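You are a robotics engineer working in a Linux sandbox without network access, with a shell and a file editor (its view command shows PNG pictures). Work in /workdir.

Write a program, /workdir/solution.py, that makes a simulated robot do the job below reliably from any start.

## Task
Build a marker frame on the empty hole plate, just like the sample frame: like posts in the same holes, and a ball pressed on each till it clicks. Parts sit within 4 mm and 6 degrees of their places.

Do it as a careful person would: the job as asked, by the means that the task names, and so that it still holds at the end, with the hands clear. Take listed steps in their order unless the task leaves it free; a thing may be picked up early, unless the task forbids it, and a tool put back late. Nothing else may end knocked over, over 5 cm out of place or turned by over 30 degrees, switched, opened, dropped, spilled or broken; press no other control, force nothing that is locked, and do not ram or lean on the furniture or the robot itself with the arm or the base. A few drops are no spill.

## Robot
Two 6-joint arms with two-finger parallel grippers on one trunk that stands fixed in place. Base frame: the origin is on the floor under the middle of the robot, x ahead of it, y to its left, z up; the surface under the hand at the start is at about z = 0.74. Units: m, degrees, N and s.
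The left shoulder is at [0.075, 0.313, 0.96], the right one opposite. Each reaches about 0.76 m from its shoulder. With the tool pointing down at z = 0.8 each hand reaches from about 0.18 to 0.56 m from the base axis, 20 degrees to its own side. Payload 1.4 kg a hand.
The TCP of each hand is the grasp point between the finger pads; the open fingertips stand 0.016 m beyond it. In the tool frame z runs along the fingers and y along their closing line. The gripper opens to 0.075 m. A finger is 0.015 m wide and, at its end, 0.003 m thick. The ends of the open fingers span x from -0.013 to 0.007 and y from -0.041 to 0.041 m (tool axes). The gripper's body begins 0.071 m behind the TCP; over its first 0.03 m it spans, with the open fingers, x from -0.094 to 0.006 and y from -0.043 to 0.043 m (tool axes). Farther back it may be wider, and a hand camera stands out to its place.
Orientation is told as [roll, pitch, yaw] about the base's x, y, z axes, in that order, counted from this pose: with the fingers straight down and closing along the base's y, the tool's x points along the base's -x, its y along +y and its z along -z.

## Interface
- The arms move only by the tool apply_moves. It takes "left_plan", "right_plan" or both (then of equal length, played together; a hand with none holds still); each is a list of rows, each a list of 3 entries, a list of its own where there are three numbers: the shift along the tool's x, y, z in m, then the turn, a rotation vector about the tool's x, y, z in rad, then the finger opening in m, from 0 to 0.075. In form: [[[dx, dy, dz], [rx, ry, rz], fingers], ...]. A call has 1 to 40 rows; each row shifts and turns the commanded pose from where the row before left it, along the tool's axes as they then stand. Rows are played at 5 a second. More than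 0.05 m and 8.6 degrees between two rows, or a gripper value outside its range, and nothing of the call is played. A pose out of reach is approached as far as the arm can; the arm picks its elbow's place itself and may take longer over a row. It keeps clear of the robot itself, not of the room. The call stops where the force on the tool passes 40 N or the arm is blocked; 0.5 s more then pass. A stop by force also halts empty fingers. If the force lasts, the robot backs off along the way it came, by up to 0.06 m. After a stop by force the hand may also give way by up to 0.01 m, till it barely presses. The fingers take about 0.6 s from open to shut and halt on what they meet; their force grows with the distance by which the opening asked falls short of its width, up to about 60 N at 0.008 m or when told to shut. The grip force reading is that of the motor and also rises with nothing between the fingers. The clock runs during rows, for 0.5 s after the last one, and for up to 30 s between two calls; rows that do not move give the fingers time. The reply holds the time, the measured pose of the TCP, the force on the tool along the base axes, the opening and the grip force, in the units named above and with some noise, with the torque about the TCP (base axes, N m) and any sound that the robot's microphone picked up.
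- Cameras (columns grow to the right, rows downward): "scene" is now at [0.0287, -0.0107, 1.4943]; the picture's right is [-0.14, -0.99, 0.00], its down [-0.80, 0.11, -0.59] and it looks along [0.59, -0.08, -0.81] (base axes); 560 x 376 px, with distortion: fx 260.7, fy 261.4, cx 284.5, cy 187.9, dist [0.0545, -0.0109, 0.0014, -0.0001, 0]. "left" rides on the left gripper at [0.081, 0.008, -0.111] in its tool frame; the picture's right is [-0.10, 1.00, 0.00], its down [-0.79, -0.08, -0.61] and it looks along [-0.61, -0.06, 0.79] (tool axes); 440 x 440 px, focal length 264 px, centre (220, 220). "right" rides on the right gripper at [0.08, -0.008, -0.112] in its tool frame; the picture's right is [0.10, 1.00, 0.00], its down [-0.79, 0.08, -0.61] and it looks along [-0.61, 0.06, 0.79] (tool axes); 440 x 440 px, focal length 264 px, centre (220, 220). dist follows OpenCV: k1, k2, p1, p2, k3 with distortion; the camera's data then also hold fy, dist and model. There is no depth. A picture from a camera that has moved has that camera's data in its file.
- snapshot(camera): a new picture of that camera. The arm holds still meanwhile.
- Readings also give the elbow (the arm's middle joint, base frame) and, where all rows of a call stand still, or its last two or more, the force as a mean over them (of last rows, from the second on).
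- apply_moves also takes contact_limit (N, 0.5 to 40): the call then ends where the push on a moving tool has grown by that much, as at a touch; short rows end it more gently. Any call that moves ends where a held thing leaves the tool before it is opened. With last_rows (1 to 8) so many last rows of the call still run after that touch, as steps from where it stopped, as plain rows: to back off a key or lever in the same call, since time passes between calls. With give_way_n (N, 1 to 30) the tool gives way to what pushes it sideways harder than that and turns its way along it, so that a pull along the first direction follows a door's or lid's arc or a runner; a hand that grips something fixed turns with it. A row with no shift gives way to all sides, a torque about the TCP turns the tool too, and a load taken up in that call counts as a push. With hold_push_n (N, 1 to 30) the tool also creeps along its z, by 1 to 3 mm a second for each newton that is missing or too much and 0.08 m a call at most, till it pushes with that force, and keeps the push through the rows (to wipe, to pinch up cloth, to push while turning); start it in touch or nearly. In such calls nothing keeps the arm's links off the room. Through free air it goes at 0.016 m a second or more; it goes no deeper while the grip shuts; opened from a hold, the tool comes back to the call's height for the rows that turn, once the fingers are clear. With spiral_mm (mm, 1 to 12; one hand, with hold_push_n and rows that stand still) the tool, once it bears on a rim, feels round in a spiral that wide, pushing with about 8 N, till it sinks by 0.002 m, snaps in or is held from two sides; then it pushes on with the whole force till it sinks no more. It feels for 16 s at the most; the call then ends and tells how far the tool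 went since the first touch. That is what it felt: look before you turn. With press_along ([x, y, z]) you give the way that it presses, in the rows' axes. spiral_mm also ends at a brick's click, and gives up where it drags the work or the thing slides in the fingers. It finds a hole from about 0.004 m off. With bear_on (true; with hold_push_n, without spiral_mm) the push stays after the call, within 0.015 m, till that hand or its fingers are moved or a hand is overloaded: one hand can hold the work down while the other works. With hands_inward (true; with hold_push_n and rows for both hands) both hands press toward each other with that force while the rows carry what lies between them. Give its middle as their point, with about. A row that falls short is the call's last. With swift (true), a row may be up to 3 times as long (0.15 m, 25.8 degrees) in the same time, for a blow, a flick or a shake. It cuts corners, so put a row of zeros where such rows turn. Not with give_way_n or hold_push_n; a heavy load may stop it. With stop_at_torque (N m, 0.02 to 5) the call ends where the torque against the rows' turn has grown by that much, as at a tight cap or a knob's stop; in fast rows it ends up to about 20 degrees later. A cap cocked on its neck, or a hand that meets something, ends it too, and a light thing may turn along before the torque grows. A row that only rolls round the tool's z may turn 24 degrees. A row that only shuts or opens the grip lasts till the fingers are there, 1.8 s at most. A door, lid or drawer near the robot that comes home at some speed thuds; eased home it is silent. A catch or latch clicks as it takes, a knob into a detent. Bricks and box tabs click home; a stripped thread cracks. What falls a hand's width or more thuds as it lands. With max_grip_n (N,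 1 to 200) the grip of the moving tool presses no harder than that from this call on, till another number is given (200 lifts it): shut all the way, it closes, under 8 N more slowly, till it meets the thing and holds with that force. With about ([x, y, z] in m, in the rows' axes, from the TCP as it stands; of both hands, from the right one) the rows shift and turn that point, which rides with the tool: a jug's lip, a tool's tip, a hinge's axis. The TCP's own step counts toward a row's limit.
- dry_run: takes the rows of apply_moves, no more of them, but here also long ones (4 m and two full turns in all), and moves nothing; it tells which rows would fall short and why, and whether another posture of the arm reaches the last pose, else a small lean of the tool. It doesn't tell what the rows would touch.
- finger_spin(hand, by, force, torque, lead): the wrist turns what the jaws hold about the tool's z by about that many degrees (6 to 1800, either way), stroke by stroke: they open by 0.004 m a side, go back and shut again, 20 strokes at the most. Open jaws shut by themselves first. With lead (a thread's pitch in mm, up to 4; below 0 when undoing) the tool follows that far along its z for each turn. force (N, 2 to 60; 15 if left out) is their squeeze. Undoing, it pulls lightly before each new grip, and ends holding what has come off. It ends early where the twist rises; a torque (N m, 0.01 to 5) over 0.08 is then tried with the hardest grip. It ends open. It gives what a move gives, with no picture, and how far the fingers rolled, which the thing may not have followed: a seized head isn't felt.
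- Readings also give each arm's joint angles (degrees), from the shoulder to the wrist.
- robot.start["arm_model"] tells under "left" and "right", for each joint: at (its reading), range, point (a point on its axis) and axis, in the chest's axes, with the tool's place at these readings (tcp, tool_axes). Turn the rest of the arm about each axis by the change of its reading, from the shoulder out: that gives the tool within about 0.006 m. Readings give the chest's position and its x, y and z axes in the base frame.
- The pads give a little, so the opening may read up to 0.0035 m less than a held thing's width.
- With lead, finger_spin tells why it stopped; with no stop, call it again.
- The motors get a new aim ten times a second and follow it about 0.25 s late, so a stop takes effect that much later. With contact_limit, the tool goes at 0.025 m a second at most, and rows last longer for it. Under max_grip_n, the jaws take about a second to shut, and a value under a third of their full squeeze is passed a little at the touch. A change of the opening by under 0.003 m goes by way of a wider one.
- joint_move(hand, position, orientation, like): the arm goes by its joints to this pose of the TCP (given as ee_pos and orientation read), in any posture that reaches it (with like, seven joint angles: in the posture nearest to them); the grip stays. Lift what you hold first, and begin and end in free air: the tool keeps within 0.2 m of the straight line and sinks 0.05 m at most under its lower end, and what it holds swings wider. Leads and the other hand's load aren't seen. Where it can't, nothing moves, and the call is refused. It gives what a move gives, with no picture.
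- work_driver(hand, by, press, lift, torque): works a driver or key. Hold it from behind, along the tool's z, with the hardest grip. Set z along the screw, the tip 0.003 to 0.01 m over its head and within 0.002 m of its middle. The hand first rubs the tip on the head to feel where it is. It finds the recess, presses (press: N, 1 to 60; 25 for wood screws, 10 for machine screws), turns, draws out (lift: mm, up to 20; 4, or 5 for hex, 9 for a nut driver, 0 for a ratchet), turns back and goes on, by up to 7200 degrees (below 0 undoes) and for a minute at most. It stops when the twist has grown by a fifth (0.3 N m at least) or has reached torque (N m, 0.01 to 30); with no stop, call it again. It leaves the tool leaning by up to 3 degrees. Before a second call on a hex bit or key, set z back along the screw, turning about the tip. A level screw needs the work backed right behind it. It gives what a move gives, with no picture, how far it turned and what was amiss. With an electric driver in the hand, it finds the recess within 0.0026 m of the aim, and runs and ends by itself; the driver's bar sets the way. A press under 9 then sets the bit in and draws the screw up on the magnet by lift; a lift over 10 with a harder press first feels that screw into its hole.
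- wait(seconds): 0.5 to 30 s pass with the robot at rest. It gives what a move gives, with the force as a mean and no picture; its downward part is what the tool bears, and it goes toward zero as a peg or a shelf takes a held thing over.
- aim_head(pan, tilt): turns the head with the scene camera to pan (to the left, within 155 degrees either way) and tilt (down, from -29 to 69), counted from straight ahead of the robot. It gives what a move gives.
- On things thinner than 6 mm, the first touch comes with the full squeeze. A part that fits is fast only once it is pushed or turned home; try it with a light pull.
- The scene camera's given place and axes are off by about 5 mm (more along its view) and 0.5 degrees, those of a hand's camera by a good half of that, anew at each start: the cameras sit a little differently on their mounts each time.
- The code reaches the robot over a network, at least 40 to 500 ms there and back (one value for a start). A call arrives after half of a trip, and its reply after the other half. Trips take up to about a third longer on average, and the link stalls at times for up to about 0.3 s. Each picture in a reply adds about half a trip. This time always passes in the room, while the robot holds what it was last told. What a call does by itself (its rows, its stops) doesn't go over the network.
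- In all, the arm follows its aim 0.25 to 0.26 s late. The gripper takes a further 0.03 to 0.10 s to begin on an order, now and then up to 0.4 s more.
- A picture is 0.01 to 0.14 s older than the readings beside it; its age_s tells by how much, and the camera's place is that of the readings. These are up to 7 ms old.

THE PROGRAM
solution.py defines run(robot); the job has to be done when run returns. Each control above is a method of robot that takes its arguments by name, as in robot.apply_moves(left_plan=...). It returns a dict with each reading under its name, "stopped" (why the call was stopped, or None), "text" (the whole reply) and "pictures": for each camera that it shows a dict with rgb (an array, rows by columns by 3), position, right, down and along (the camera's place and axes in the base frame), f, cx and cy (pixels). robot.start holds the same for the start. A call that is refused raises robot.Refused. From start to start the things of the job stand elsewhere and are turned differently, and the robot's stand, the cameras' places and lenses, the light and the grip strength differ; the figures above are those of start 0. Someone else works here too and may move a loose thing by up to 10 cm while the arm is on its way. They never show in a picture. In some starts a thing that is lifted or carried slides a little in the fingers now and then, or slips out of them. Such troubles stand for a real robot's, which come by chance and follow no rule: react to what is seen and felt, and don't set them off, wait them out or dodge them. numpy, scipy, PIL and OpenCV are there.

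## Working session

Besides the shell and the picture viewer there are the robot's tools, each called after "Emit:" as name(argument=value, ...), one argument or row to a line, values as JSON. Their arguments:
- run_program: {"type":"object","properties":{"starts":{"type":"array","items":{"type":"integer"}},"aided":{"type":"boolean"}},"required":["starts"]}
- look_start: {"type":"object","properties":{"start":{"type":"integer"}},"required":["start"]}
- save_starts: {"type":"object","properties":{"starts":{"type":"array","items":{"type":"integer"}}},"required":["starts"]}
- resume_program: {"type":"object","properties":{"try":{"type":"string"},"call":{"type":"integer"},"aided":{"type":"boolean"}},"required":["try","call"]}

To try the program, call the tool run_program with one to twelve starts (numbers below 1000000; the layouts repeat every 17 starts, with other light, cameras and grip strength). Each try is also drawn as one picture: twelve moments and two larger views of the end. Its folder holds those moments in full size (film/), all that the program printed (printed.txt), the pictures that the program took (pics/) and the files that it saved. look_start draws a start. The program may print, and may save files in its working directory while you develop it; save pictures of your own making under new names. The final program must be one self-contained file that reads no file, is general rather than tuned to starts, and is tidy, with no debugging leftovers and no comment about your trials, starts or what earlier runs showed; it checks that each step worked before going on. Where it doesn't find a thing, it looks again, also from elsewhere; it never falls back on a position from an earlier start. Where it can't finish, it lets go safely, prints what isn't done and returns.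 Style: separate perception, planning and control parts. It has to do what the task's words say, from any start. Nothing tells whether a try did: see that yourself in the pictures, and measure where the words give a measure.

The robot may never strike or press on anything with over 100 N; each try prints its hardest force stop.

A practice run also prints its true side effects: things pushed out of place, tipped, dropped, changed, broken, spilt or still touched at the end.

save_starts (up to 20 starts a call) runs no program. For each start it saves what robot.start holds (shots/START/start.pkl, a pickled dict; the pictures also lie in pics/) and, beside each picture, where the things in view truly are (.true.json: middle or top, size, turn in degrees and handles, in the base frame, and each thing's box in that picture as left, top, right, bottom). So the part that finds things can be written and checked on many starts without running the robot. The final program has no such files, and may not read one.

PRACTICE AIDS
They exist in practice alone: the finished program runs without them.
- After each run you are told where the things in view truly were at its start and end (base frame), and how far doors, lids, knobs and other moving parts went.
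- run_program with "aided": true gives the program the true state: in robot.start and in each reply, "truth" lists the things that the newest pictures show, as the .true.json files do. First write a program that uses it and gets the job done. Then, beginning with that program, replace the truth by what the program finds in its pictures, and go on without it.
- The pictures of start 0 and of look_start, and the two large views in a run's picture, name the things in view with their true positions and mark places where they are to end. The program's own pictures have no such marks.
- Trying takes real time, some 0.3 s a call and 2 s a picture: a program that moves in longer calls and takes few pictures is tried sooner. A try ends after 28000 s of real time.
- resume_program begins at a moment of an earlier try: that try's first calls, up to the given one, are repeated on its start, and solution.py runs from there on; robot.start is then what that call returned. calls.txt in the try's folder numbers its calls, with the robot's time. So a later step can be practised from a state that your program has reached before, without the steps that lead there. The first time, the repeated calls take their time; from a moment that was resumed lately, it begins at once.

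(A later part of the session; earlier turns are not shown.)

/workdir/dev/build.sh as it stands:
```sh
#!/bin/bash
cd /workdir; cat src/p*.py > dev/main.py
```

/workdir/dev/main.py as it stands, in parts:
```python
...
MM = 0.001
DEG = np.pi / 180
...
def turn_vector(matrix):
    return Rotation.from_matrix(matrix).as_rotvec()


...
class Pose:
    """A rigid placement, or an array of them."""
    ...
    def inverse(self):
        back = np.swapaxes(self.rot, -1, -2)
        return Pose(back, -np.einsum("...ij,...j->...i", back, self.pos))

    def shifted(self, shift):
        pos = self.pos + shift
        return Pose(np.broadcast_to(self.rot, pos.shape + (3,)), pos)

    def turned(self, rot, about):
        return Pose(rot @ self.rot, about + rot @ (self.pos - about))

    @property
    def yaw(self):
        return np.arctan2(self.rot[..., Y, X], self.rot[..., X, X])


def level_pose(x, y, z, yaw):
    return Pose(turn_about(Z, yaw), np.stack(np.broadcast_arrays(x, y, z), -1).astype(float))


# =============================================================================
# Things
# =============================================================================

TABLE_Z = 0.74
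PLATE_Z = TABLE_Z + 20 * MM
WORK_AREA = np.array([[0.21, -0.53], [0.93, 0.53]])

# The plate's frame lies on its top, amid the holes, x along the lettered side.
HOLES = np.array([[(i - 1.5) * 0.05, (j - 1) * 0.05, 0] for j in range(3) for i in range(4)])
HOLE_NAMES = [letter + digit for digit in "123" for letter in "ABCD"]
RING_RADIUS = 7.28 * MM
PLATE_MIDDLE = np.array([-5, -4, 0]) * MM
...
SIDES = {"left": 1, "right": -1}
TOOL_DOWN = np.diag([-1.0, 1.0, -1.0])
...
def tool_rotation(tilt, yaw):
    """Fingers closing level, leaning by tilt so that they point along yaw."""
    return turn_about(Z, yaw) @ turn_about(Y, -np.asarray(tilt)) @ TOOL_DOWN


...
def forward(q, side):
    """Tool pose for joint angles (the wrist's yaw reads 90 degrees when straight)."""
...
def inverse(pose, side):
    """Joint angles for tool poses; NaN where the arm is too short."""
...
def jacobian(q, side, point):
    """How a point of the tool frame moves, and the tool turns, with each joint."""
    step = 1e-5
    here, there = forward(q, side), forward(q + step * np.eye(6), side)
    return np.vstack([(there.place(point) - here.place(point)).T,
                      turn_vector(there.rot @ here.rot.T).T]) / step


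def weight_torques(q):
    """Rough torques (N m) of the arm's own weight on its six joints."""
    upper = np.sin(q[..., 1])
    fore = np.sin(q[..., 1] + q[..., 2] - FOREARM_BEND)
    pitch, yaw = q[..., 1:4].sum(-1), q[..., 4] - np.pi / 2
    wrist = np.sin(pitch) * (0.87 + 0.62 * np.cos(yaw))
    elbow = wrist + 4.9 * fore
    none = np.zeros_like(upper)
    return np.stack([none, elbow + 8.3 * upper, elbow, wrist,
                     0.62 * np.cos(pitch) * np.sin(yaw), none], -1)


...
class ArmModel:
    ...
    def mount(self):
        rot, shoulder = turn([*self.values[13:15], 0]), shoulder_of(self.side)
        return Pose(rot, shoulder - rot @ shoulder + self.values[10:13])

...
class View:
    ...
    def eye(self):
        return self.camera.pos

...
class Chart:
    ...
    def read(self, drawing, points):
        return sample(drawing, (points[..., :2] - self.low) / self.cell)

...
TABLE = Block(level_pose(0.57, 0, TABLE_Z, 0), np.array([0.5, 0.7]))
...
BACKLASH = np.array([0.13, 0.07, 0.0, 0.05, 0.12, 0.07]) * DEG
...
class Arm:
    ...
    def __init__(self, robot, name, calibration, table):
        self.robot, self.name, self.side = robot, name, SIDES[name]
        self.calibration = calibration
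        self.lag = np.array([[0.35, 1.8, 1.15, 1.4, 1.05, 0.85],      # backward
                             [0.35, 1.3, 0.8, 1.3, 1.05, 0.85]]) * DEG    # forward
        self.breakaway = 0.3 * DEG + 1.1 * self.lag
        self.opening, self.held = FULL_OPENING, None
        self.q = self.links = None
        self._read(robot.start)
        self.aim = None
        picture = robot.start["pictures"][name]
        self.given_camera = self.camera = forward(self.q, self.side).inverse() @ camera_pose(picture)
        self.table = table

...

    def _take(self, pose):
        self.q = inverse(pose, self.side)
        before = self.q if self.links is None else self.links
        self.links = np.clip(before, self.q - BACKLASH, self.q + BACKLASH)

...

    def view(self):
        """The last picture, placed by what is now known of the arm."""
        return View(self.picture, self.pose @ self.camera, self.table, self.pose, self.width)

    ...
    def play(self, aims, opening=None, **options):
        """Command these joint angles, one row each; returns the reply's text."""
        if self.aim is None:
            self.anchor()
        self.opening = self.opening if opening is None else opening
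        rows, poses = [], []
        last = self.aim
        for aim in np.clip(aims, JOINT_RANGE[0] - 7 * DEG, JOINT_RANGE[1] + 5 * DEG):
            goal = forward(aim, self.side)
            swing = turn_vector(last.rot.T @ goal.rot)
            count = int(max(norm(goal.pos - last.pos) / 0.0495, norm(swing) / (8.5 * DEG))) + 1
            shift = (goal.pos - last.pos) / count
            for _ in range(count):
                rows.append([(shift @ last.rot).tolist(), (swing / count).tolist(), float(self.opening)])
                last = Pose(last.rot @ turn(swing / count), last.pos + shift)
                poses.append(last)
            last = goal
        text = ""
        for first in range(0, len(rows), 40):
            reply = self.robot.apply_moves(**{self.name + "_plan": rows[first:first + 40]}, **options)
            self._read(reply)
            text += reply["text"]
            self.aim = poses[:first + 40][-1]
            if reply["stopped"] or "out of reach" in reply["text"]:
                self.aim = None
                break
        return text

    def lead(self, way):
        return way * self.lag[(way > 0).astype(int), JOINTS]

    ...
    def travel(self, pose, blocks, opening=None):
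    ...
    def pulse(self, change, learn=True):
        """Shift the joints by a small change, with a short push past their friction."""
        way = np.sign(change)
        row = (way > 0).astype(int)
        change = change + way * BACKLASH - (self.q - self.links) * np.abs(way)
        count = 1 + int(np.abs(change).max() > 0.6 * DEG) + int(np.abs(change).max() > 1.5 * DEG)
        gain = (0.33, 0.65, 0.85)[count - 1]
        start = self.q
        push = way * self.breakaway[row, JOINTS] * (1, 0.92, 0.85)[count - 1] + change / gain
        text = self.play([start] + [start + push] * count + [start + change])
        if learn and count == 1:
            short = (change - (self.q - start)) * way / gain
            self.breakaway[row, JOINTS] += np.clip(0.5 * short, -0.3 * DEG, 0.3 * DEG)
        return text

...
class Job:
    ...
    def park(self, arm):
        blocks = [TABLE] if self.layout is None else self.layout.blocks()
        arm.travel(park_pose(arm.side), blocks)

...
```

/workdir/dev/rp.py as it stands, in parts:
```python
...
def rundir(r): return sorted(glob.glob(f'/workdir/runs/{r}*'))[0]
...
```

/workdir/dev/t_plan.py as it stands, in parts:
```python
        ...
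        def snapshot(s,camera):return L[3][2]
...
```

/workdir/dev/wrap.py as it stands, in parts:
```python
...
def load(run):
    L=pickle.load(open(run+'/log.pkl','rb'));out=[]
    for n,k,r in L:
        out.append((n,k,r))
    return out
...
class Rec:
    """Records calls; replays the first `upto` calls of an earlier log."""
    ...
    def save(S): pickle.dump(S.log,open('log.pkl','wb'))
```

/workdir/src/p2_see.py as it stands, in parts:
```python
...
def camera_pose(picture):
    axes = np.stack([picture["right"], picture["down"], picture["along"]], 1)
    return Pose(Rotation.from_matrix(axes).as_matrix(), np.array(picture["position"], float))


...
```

```bash
cd /workdir; cat > dev/r4.py <<'E'
from rp import *
np.set_printoptions(precision=3,suppress=True,linewidth=200)
def read_pose(r,h): return Pose(Rotation.from_euler('xyz',r[h+'_orientation'],degrees=True).as_matrix()@TOOL_DOWN,np.array(r[h+'_ee_pos']))
L=wrap.load(rundir('011'));s=L[0][2]
for h,side in SIDES.items():
    D=[]
    for (n0,k0,r0),(n1,k1,r1) in zip(L,L[1:]):
        if n1=='snapshot' and k1['camera']==h and h+'_ee_pos' in r0: D.append((read_pose(r0,h),np.delete(r0[h+'_joint angles'],2)*DEG,camera_pose(r1['pictures'][h])))
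    M=[a.inverse()@c for a,b,c in D];mount=Pose(Rotation.from_matrix([m.rot for m in M]).mean().as_matrix(),np.mean([m.pos for m in M],0))
    print(h,len(D),'mount',mount.pos*1000,'sd',np.std([m.pos for m in M],0)*1000,np.std([turn_vector(m.rot@mount.rot.T) for m in M],0)/DEG)
    m0=read_pose(s,h).inverse()@camera_pose(s['pictures'][h]);print(' start mount err',(m0.pos-mount.pos)*1000,turn_vector(m0.rot@mount.rot.T)/DEG)
    qp=np.array([inverse(c@mount.inverse(),side) for a,b,c in D]);qe=np.array([inverse(a,side) for a,b,c in D]);qj=np.array([b for a,b,c in D])
    for nm,e in (('pose-pic',qe-qp),('joint-pic',qj-qp),('joint-pose',qj-qe)):print(' ',nm,e.mean(0)/DEG,e.std(0)/DEG)
    print('  tcp pose-pic sd',np.std([a.pos-(c@mount.inverse()).pos for a,b,c in D],0)*1000)
# idle arm: noise
A=[r for n,k,r in L[45:165] if 'right_ee_pos' in r]
print(np.std([r['right_ee_pos'] for r in A],0)*1000,np.std([r['right_orientation'] for r in A],0),np.std([r['right_joint angles'] for r in A],0),np.std([r['right_force'] for r in A],0))
print(L[60][2]['text'])
print(L[202][2]['text'])
E
python3 dev/r4.py
```

```text
left 37 mount [  81.647    7.347 -110.464] sd [0.258 0.186 0.188] [0.049 0.045 0.038]
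 start mount err [-0.227  0.131  0.059] [ 0.088  0.054 -0.001]
  pose-pic [-0.009  0.018 -0.034  0.031  0.008 -0.013] [0.036 0.061 0.097 0.068 0.052 0.041]
  joint-pic [-0.018  0.008  0.06  -0.058 -0.002 -0.022] [0.038 0.049 0.083 0.062 0.043 0.037]
  joint-pose [-0.009 -0.01   0.095 -0.089 -0.01  -0.008] [0.027 0.05  0.064 0.057 0.052 0.048]
  tcp pose-pic sd [0.251 0.221 0.146]
right 17 mount [  79.265   -8.835 -112.231] sd [0.437 0.319 0.318] [0.05  0.058 0.036]
 start mount err [-0.507  0.149 -0.212] [-0.02  -0.039  0.015]
  pose-pic [ 0.013 -0.03   0.05  -0.025 -0.018  0.026] [0.048 0.113 0.209 0.104 0.034 0.077]
  joint-pic [ 0.004 -0.057  0.179 -0.131 -0.024  0.011] [0.057 0.139 0.216 0.093 0.027 0.078]
  joint-pose [-0.009 -0.027  0.129 -0.106 -0.006 -0.015] [0.034 0.058 0.106 0.077 0.045 0.038]
  tcp pose-pic sd [0.389 0.459 0.194]
[1.101 0.554 0.454] [0.113 0.052 0.05 ] [0.077 0.229 0.    0.167 0.101 0.109 0.101] [0.592 0.573 0.47 ]
t: 107.9
left_ee_pos: [0.485, 0.0595, 0.8148]
left_orientation: [-2.6, -16.3, -29.0]
left_force: [-1.0, 1.4, 0.6]
left_ft_torque: [-0.01, 0.02, -0.01]
left_opening: 0.0113
left_grip_force: 59.9
left_joint angles: [28.6, 49.7, 0.0, 70.9, 43.1, 87.3, -0.4]
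left_elbow: [0.2519, 0.1953, 1.135]
right_ee_pos: [0.2653, -0.4172, 0.9665]
right_orientation: [-0.6, 3.5, -22.9]
right_force: [2.2, -0.1, 0.2]
right_ft_torque: [-0.03, -0.01, -0.01]
right_opening: 0.0751
right_grip_force: 0.0
right_joint angles: [-28.1, 4.9, 0.0, 103.2, 75.2, 90.9, -5.2]
right_elbow: [0.0984, -0.3175, 1.2199]
left joints allow a turn about the tool's z of: [120.0, -120.0]
chest position: [-0.0001, 0.0001, 0.9598]
chest axes: [[1.0, 0.0, 0.0], [0.0, 1.0, 0.0], [0.0, 0.0, 1.0]]
head pan, tilt: [0.0, 55.0]
t: 280.5
left_ee_pos: [0.2676, 0.4229, 0.9622]
left_orientation: [-0.3, -1.3, 20.8]
left_force: [0.8, -0.2, -0.4]
left_mean force: [1.19, 0.59, -0.1]
left_ft_torque: [0.03, 0.0, 0.03]
left_opening: 0.0332
left_grip_force: 0.1
left_joint angles: [-29.4, 1.8, 0.0, 106.7, 70.3, 89.5, -8.6]
left_elbow: [0.0861, 0.3143, 1.2242]
right_ee_pos: [0.4206, 0.0427, 0.8188]
right_orientation: [1.2, -11.5, 45.4]
right_force: [0.2, 0.5, 5.8]
right_mean force: [-0.98, -1.05, 28.93]
right_ft_torque: [0.06, 0.01, -0.02]
right_opening: 0.0225
right_grip_force: 60.2
right_joint angles: [43.2, 57.8, 0.0, 54.6, 56.2, 88.3, -2.2]
right_elbow: [0.2389, -0.1353, 1.1023]
right joints allow a turn about the tool's z of: [120.0, -120.0]
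chest position: [-0.0002, 0.0001, 0.9598]
chest axes: [[1.0, 0.0, 0.0001], [0.0, 1.0, 0.0], [-0.0001, 0.0, 1.0]]
head pan, tilt: [0.0, 55.0]
stops so far: 1
stopped in row 5 (right hand): the arm was blocked; the commanded pose is now the measured one
```

```bash
cd /workdir; cat >> dev/r4.py <<'E'
print('-----')
for i,(n,k,r) in enumerate(L[36:170]):
    if 'right_ee_pos' in r and (i<22 or i%12==0):print(i+36,r['t'],r['right_ee_pos'],r['right_orientation'],r['right_joint angles'])
side=-1;h='right'
for i in range(178,198):
    n,k,r=L[i]
    if n=='snapshot':print(i,'pic ',inverse(camera_pose(r['pictures'][h])@mount.inverse(),side)/DEG,(camera_pose(r['pictures'][h])@mount.inverse()).pos*1000)
    else:print(i,'read',inverse(read_pose(r,h),side)/DEG,read_pose(r,h).pos*1000,np.delete(r[h+'_joint angles'],2))
E
python3 dev/r4.py | sed -n '/-----/,$p'
```

```text
-----
36 66.6 [0.4612, 0.0056, 0.8733] [0.8, -29.9, -12.0] [41.2, 43.2, 0.0, 70.4, 46.6, 113.0, 48.9]
38 69.1 [0.3926, 0.0774, 0.9484] [1.2, -29.7, -12.5] [53.0, 47.1, 0.0, 45.9, 72.4, 116.2, 61.8]
40 75.9 [0.2681, -0.4174, 0.9667] [-0.7, 3.2, -22.7] [-27.8, 5.2, 0.0, 102.7, 75.1, 91.0, -5.1]
42 89.2 [0.2669, -0.4174, 0.9666] [-0.7, 3.3, -22.8] [-27.9, 5.1, 0.0, 103.0, 75.2, 91.0, -5.2]
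44 91.2 [0.2667, -0.4173, 0.9665] [-0.6, 3.3, -22.8] [-28.0, 5.1, 0.0, 103.0, 75.2, 90.9, -5.2]
46 92.4 [0.2666, -0.4173, 0.9665] [-0.6, 3.4, -22.8] [-28.0, 5.1, 0.0, 103.0, 75.2, 90.9, -5.2]
47 94.1 [0.2665, -0.4173, 0.9665] [-0.6, 3.4, -22.8] [-28.0, 5.1, 0.0, 103.0, 75.2, 90.9, -5.2]
48 97.5 [0.2661, -0.4172, 0.9664] [-0.6, 3.4, -22.8] [-28.0, 5.0, 0.0, 103.1, 75.2, 90.9, -5.2]
50 99.1 [0.266, -0.4171, 0.9663] [-0.6, 3.4, -22.8] [-28.0, 5.0, 0.0, 103.1, 75.2, 90.9, -5.2]
52 100.4 [0.2659, -0.4171, 0.9663] [-0.6, 3.4, -22.8] [-28.0, 5.0, 0.0, 103.1, 75.2, 90.9, -5.2]
54 101.8 [0.2658, -0.4171, 0.9663] [-0.6, 3.4, -22.8] [-28.0, 5.0, 0.0, 103.1, 75.2, 90.9, -5.2]
55 103.0 [0.2657, -0.4171, 0.9663] [-0.6, 3.4, -22.8] [-28.0, 5.0, 0.0, 103.1, 75.2, 90.9, -5.2]
56 104.1 [0.2657, -0.4171, 0.9663] [-0.6, 3.4, -22.8] [-28.1, 5.0, 0.0, 103.2, 75.2, 90.9, -5.2]
57 105.2 [0.2656, -0.417, 0.9663] [-0.6, 3.4, -22.8] [-28.1, 5.0, 0.0, 103.2, 75.2, 90.9, -5.2]
60 107.9 [0.2653, -0.4172, 0.9665] [-0.6, 3.5, -22.9] [-28.1, 4.9, 0.0, 103.2, 75.2, 90.9, -5.2]
72 120.6 [0.2648, -0.4168, 0.9663] [-0.5, 3.5, -22.9] [-28.1, 4.9, 0.0, 103.3, 75.3, 90.9, -5.2]
84 136.6 [0.264, -0.4164, 0.9665] [-0.5, 3.5, -22.9] [-28.2, 4.7, 0.0, 103.4, 75.3, 90.8, -5.3]
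108 164.8 [0.2633, -0.4162, 0.9668] [-0.4, 3.6, -22.9] [-28.2, 4.6, 0.0, 103.5, 75.4, 90.7, -5.4]
120 179.5 [0.263, -0.4161, 0.967] [-0.4, 3.5, -22.8] [-28.2, 4.5, 0.0, 103.6, 75.4, 90.7, -5.4]
132 192.8 [0.2629, -0.4158, 0.9673] [-0.3, 3.5, -22.8] [-28.2, 4.4, 0.0, 103.6, 75.5, 90.7, -5.4]
144 207.9 [0.2627, -0.4157, 0.9675] [-0.3, 3.5, -22.8] [-28.3, 4.4, 0.0, 103.6, 75.5, 90.6, -5.4]
156 221.4 [0.2625, -0.4155, 0.9676] [-0.3, 3.5, -22.8] [-28.3, 4.3, 0.0, 103.6, 75.5, 90.6, -5.5]
168 233.9 [0.2624, -0.4154, 0.9678] [-0.2, 3.5, -22.8] [-28.3, 4.3, 0.0, 103.6, 75.5, 90.6, -5.5]
178 read [43.197 56.332 52.291 60.254 88.402 -3.536] [419.   39.7 840.4] [43.2 56.3 52.5 60.1 88.4 -3.5]
179 pic  [43.155 56.2   52.572 60.107 88.393 -3.543] [418.939  39.176 840.25 ]
180 read [43.298 57.602 54.331 57.84  88.411 -3.25 ] [416.6  38.9 821. ] [43.3 57.6 54.5 57.8 88.4 -3.2]
181 pic  [43.237 57.583 54.364 57.893 88.375 -3.264] [416.645  38.359 821.016]
182 read [43.188 57.574 54.28  57.013 88.133 -2.367] [419.   41.9 821.5] [43.2 57.6 54.4 56.9 88.1 -2.4]
183 read [43.106 57.585 54.278 57.403 88.153 -2.353] [418.3  40.2 821.4] [43.1 57.5 54.6 57.2 88.1 -2.4]
184 pic  [43.09  57.479 54.509 57.271 88.133 -2.353] [418.129  39.932 821.273]
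185 read [43.064 57.507 54.427 57.244 88.084 -2.688] [418.7  40.  821.4] [43.1 57.5 54.5 57.2 88.1 -2.7]
186 read [43.073 57.62  54.279 57.383 88.135 -2.975] [418.8  39.7 821.1] [43.1 57.6 54.5 57.2 88.1 -3. ]
187 read [43.032 57.525 54.461 57.293 88.083 -2.721] [418.6  39.5 821.1] [43.  57.5 54.6 57.2 88.1 -2.7]
188 read [43.017 57.615 54.267 57.397 88.08  -2.735] [418.9  39.6 821.2] [43.  57.6 54.4 57.3 88.1 -2.7]
189 read [43.041 57.518 54.497 57.254 88.141 -2.417] [418.5  39.6 821. ] [43.  57.6 54.6 57.2 88.1 -2.4]
190 read [43.014 57.604 54.31  57.372 88.042 -2.935] [418.9  39.5 821.1] [43.  57.6 54.4 57.2 88.1 -2.9]
191 pic  [43.017 57.602 54.409 57.304 88.118 -2.88 ] [418.862  39.262 820.684]
192 read [42.986 57.605 54.312 57.348 88.086 -2.176] [418.8  39.7 821.1] [43.  57.6 54.4 57.3 88.1 -2.2]
193 read [43.048 57.799 54.345 56.323 88.048 -2.207] [421.1  42.7 819.4] [43.  57.7 54.6 56.1 88.1 -2.2]
194 read [43.104 57.771 54.417 56.373 88.163 -2.153] [420.6  42.5 819.3] [43.1 57.7 54.6 56.2 88.1 -2.2]
195 read [43.112 57.789 54.361 56.411 88.165 -2.145] [420.6  42.6 819.4] [43.1 57.7 54.6 56.3 88.1 -2.2]
196 read [43.186 57.761 54.413 56.387 88.16  -2.171] [420.1  43.  819.4] [43.2 57.7 54.5 56.3 88.1 -2.2]
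197 pic  [43.138 57.644 54.593 56.38  88.138 -2.179] [419.933  42.351 819.577]
```

```bash
cd /workdir; python3 - <<'E'
s=open('src/p4_ctrl.py').read()
old=s[s.index('    def _take(self, pose):'):s.index('    def view(self):')]
new='''    @property
    def links(self):
        """The joint angles beyond the gears' backlash."""
        return self.q - self.slack

    def _read(self, reply):
        rot = Rotation.from_euler("xyz", reply[self.name + "_orientation"], degrees=True).as_matrix()
        pose = Pose(rot @ TOOL_DOWN, np.array(reply[self.name + "_ee_pos"]))
        angles = np.delete(reply[self.name + "_joint angles"], 2) * DEG
        self.q = blend(angles, 0.04 * DEG, pose, 0.04 * DEG, self.side)
        self.width = reply[self.name + "_opening"]
        self.force = np.array(reply[self.name + "_force"])
        self.reply = reply

    def look(self):
        self.picture = self.robot.snapshot(camera=self.name)["pictures"][self.name]
        pose = camera_pose(self.picture) @ self.given_camera.inverse()
        self.q = blend(self.q, 0.08 * DEG, pose, 0.02 * DEG, self.side)
        return self.view()

'''
s=s.replace(old,new)
s=s.replace("        self.q = self.links = None\n","        self.slack = np.zeros(6)\n")
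s=s.replace('''        rows, poses = [], []
        last = self.aim''','''        before, rows, poses = self.q, [], []
        last = self.aim''')
s=s.replace('''            if reply["stopped"] or "out of reach" in reply["text"]:
                self.aim = None
                break
        return text
''','''            if reply["stopped"] or "out of reach" in reply["text"]:
                self.aim = None
                break
        driven = np.abs(np.array(aims) - before).max(0) > self.lag.min(0)
        self.slack = np.clip(self.slack + driven * (self.q - before), -BACKLASH, BACKLASH)
        return text
''')
s=s.replace("(self.q - self.links) * np.abs(way)","self.slack * np.abs(way)")
open('src/p4_ctrl.py','w').write(s)
s=open('src/p1_kin.py').read()
s=s.replace('''def weight_torques(q):''','''def blend(q, joint_doubt, pose, turn_doubt, side):
    """The joint angles that agree best with rough ones and with a reading of the tool's pose."""
    here = forward(q, side)
    doubt = np.repeat([0.08 * MM, turn_doubt], 3)
    slopes = jacobian(q, side, np.zeros(3)) / doubt[:, None]
    miss = np.concatenate([pose.pos - here.pos, turn_vector(pose.rot @ here.rot.T)]) / doubt
    return q + np.linalg.solve(slopes.T @ slopes + np.eye(6) / joint_doubt ** 2, slopes.T @ miss)


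def weight_torques(q):''')
open('src/p1_kin.py','w').write(s)
E
dev/build.sh
cat > dev/exp2.py <<'E'
from main import *
from wrap import *
import pickle
def rows_for(arm,aims):
    rows=[];last=arm.aim
    for a in aims:
        g=forward(a,arm.side);rows.append([((g.pos-last.pos)@last.rot).tolist(),turn_vector(last.rot.T@g.rot).tolist(),0.03]);last=g
    arm.aim=last;return rows
def main(R):
    job=Job(R);rng=np.random.default_rng(0);D=[]
    for a in job.arms:
        job.park(a);a.travel(Pose(tool_rotation(20*DEG,0.),np.array([0.52,0.22*a.side,0.89])),[TABLE])
    base=[a.q for a in job.arms]
    for k in range(100):
        pushes=[];k_={}
        for a,b in zip(job.arms,base):
            p=np.zeros(6);sg=np.where(rng.random(6)<0.5+np.clip((b-a.q)/(3*DEG),-.5,.5),1,-1)
            if k<70:
                p[3]=rng.uniform(1.4,3.8)*(rng.random()<0.7);p[4]=rng.uniform(1.0,3.2)*(rng.random()<0.7)
            else: p[1]=rng.uniform(2.0,4.6)
            p=p*sg*DEG;pushes.append((a.q,p));k_[a.name+'_plan']=rows_for(a,[a.q,a.q+p,a.q])
        t0=job.arms[0].reply['t'];r=R.apply_moves(**k_)
        for a,(q,p) in zip(job.arms,pushes):
            a._read(r);D.append(np.r_[a.side,k,r['t']-t0,p/DEG,(a.q-q)/DEG,a.lag.ravel()/DEG])
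    np.save('D.npy',np.array(D))
E
cat > solution.py <<'E'
import sys; sys.path.insert(0,'/workdir/dev')
import exp2,wrap
def run(robot):
    R=wrap.Rec(robot)
    try: exp2.main(R)
    finally: R.save()
E
```

```text
(no output)
```

Emit:
run_program(
  starts=[0,2,8],
  aided=true,
)

```text
start 0: the program ran to its end; ended at 132 s after 106 calls; force stops 0; side effects: none; picture: runs/012_start0/film.png
truly, at the start (base frame, m): hole plate middle [0.501, 0.048, 0.75], turned -36.0 degrees; short post middle [0.348, 0.238, 0.765], turned -143.0 degrees; short post middle [0.47, 0.349, 0.765], turned -22.0 degrees; medium post middle [0.473, 0.251, 0.779], turned -87.0 degrees; medium post middle [0.521, 0.295, 0.779], turned -87.0 degrees; long post middle [0.525, 0.211, 0.788], turned -87.0 degrees; long post middle [0.523, 0.253, 0.788], turned -87.0 degrees; marker ball middle [0.408, -0.104, 0.756], turned 20.0 degrees; marker ball middle [0.518, -0.107, 0.756], turned -175.0 degrees; marker ball middle [0.636, -0.2, 0.756], turned 129.0 degrees; marker ball middle [0.409, -0.27, 0.756], turned -151.0 degrees; marker ball middle [0.532, -0.297, 0.756], turned -126.0 degrees; marker ball middle [0.431, -0.174, 0.756], turned -30.0 degrees; post holder middle [0.498, 0.252, 0.75], turned -87.0 degrees; ball holder middle [0.525, -0.19, 0.748], turned -90.0 degrees
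truly, at the end (base frame, m): hole plate middle [0.501, 0.048, 0.75], turned -36.0 degrees; short post middle [0.348, 0.238, 0.765], turned -143.0 degrees; short post middle [0.47, 0.349, 0.765], turned -22.0 degrees; medium post middle [0.473, 0.251, 0.779], turned -87.0 degrees; long post middle [0.525, 0.211, 0.788], turned -87.0 degrees; long post middle [0.523, 0.253, 0.788], turned -87.0 degrees; marker ball middle [0.408, -0.104, 0.756], turned 20.0 degrees; marker ball middle [0.518, -0.107, 0.756], turned -175.0 degrees; marker ball middle [0.636, -0.2, 0.756], turned 129.0 degrees; marker ball middle [0.409, -0.27, 0.756], turned -151.0 degrees; marker ball middle [0.532, -0.297, 0.756], turned -126.0 degrees; marker ball middle [0.431, -0.174, 0.756], turned -30.0 degrees; post holder middle [0.498, 0.252, 0.75], turned -87.0 degrees; ball holder middle [0.525, -0.19, 0.748], turned -90.0 degrees; sample frame middle [0.783, 0.123, 0.797], turned -74.0 degrees; ring binder middle [0.79, 0.55, 0.899], turned -90.0 degrees

start 2: the program ran to its end; ended at 139 s after 106 calls; force stops 0; side effects: none; picture: runs/012_start2/film.png
truly, at the start (base frame, m): hole plate middle [0.395, 0.0, 0.75], turned 173.0 degrees; short post middle [0.57, 0.095, 0.765], turned -63.0 degrees; short post middle [0.389, 0.15, 0.765], turned -135.0 degrees; medium post middle [0.404, 0.254, 0.779], turned -65.0 degrees; medium post middle [0.432, 0.313, 0.779], turned -65.0 degrees; long post middle [0.467, 0.237, 0.788], turned -65.0 degrees; long post middle [0.449, 0.275, 0.788], turned -65.0 degrees; marker ball middle [0.618, -0.139, 0.756], turned -52.0 degrees; marker ball middle [0.446, -0.214, 0.756], turned 100.0 degrees; marker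 ball middle [0.509, -0.316, 0.756], turned 146.0 degrees; marker ball middle [0.49, 0.125, 0.756], turned -116.0 degrees; marker ball middle [0.627, 0.025, 0.756], turned 179.0 degrees; marker ball middle [0.574, -0.276, 0.756], turned 61.0 degrees; post holder middle [0.427, 0.264, 0.75], turned -65.0 degrees; ball holder middle [0.525, -0.19, 0.748], turned -90.0 degrees
truly, at the end (base frame, m): hole plate middle [0.395, 0.0, 0.75], turned 173.0 degrees; short post middle [0.57, 0.095, 0.765], turned -63.0 degrees; short post middle [0.389, 0.15, 0.765], turned -135.0 degrees; medium post middle [0.404, 0.254, 0.779], turned -65.0 degrees; medium post middle [0.432, 0.313, 0.779], turned -65.0 degrees; long post middle [0.467, 0.237, 0.788], turned -65.0 degrees; long post middle [0.449, 0.275, 0.788], turned -65.0 degrees; marker ball middle [0.618, -0.139, 0.756], turned -52.0 degrees; marker ball middle [0.446, -0.214, 0.756], turned 100.0 degrees; marker ball middle [0.509, -0.316, 0.756], turned 146.0 degrees; marker ball middle [0.49, 0.125, 0.756], turned -116.0 degrees; marker ball middle [0.627, 0.025, 0.756], turned 179.0 degrees; marker ball middle [0.574, -0.276, 0.756], turned 61.0 degrees; ball holder middle [0.525, -0.19, 0.748], turned -90.0 degrees; post holder middle [0.427, 0.264, 0.75], turned -65.0 degrees; sample frame middle [0.748, -0.008, 0.797], turned -89.0 degrees

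start 8: the program ran to its end; ended at 162 s after 106 calls; force stops 0; side effects: none; picture: runs/012_start8/film.png
truly, at the start (base frame, m): hole plate middle [0.546, -0.042, 0.75], turned -91.0 degrees; short post middle [0.44, 0.317, 0.765], turned -148.0 degrees; short post middle [0.402, 0.329, 0.765], turned 112.0 degrees; medium post middle [0.474, 0.198, 0.779], turned -122.0 degrees; medium post middle [0.539, 0.207, 0.779], turned -122.0 degrees; long post middle [0.494, 0.135, 0.788], turned -122.0 degrees; long post middle [0.517, 0.171, 0.788], turned -122.0 degrees; marker ball middle [0.419, -0.054, 0.756], turned -118.0 degrees; marker ball middle [0.435, -0.255, 0.756], turned -164.0 degrees; marker ball middle [0.626, -0.274, 0.756], turned 155.0 degrees; marker ball middle [0.564, -0.375, 0.756], turned -124.0 degrees; marker ball middle [0.447, -0.19, 0.756], turned -54.0 degrees; marker ball middle [0.521, -0.249, 0.768], turned -68.0 degrees; ball holder middle [0.535, -0.263, 0.748], turned -92.0 degrees; post holder middle [0.495, 0.184, 0.75], turned -122.0 degrees
truly, at the end (base frame, m): hole plate middle [0.546, -0.042, 0.75], turned -91.0 degrees; short post middle [0.44, 0.317, 0.765], turned -148.0 degrees; short post middle [0.402, 0.329, 0.765], turned 112.0 degrees; medium post middle [0.474, 0.198, 0.779], turned -122.0 degrees; medium post middle [0.539, 0.207, 0.779], turned -122.0 degrees; long post middle [0.494, 0.135, 0.788], turned -122.0 degrees; long post middle [0.517, 0.171, 0.788], turned -122.0 degrees; marker ball middle [0.419, -0.054, 0.756], turned -118.0 degrees; marker ball middle [0.435, -0.255, 0.756], turned -164.0 degrees; marker ball middle [0.626, -0.274, 0.756], turned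 155.0 degrees; marker ball middle [0.564, -0.375, 0.756], turned -124.0 degrees; marker ball middle [0.447, -0.19, 0.756], turned -54.0 degrees; marker ball middle [0.521, -0.249, 0.768], turned -68.0 degrees; ball holder middle [0.535, -0.263, 0.748], turned -92.0 degrees; post holder middle [0.495, 0.184, 0.75], turned -122.0 degrees; sample frame middle [0.78, -0.048, 0.797], turned -77.0 degrees
```

```bash
cd /workdir; python3 -c "import matplotlib" 2>&1; cat > dev/r5.py <<'E'
import numpy as np,cv2
W,H=400,260;rowsI=[]
for st in (0,2,8):
    D=np.load(f'runs/012_start{st}/D.npy');ims=[]
    for j in (3,4,1):
        im=np.full((H,W,3),255,np.uint8);f=lambda x,y:(int(x*80),int(H-20-y*150))
        for x in range(5):cv2.line(im,f(x,-1),f(x,2),(220,220,220));cv2.putText(im,str(x),f(x,-.1),0,.4,0)
        for y in (0,.5,1,1.5):cv2.line(im,f(0,y),f(5,y),(220,220,220))
        for side in (1,-1):
            d=D[D[:,0]==side];p=d[:,3+j];m=d[:,9+j];last=0
            for k in range(len(d)):
                if p[k]:
                    col={(1,1):(255,0,0),(1,-1):(0,170,0),(-1,1):(0,0,255),(-1,-1):(0,150,255)}[side,int(np.sign(p[k]))]
                    cv2.circle(im,f(abs(p[k]),m[k]*np.sign(p[k])),3,col,-1 if k and abs(m[k-1])>0.1 else 1)
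            idle=m[(p==0)];print(st,side,j,'idle sd',idle.std().round(3),'lag',d[0,15+j].round(2),d[0,21+j].round(2),end=' | ')
        print();cv2.putText(im,f'start {st} j{j}',(5,15),0,.5,0);ims.append(im)
    rowsI.append(np.hstack(ims))
cv2.imwrite('dev/v/m.png',np.vstack(rowsI))
E
python3 dev/r5.py
```

```text
Traceback (most recent call last):
  File "<string>", line 1, in <module>
    import matplotlib
ModuleNotFoundError: No module named 'matplotlib'
0 1 3 idle sd 0.028 lag 1.29 1.3 | 0 -1 3 idle sd 0.039 lag 1.44 1.3 | 
0 1 4 idle sd 0.02 lag 1.05 1.05 | 0 -1 4 idle sd 0.037 lag 1.05 1.05 | 
0 1 1 idle sd 0.019 lag 1.75 1.45 | 0 -1 1 idle sd 0.035 lag 1.53 1.31 | 
2 1 3 idle sd 0.022 lag 1.27 1.3 | 2 -1 3 idle sd 0.033 lag 1.36 1.3 | 
2 1 4 idle sd 0.026 lag 1.05 1.05 | 2 -1 4 idle sd 0.031 lag 1.05 1.05 | 
2 1 1 idle sd 0.02 lag 1.8 1.46 | 2 -1 1 idle sd 0.032 lag 1.8 1.34 | 
8 1 3 idle sd 0.039 lag 1.33 1.3 | 8 -1 3 idle sd 0.041 lag 1.51 1.3 | 
8 1 4 idle sd 0.029 lag 1.05 1.05 | 8 -1 4 idle sd 0.035 lag 1.05 1.05 | 
8 1 1 idle sd 0.026 lag 1.8 1.41 | 8 -1 1 idle sd 0.031 lag 1.67 1.36 | 
```

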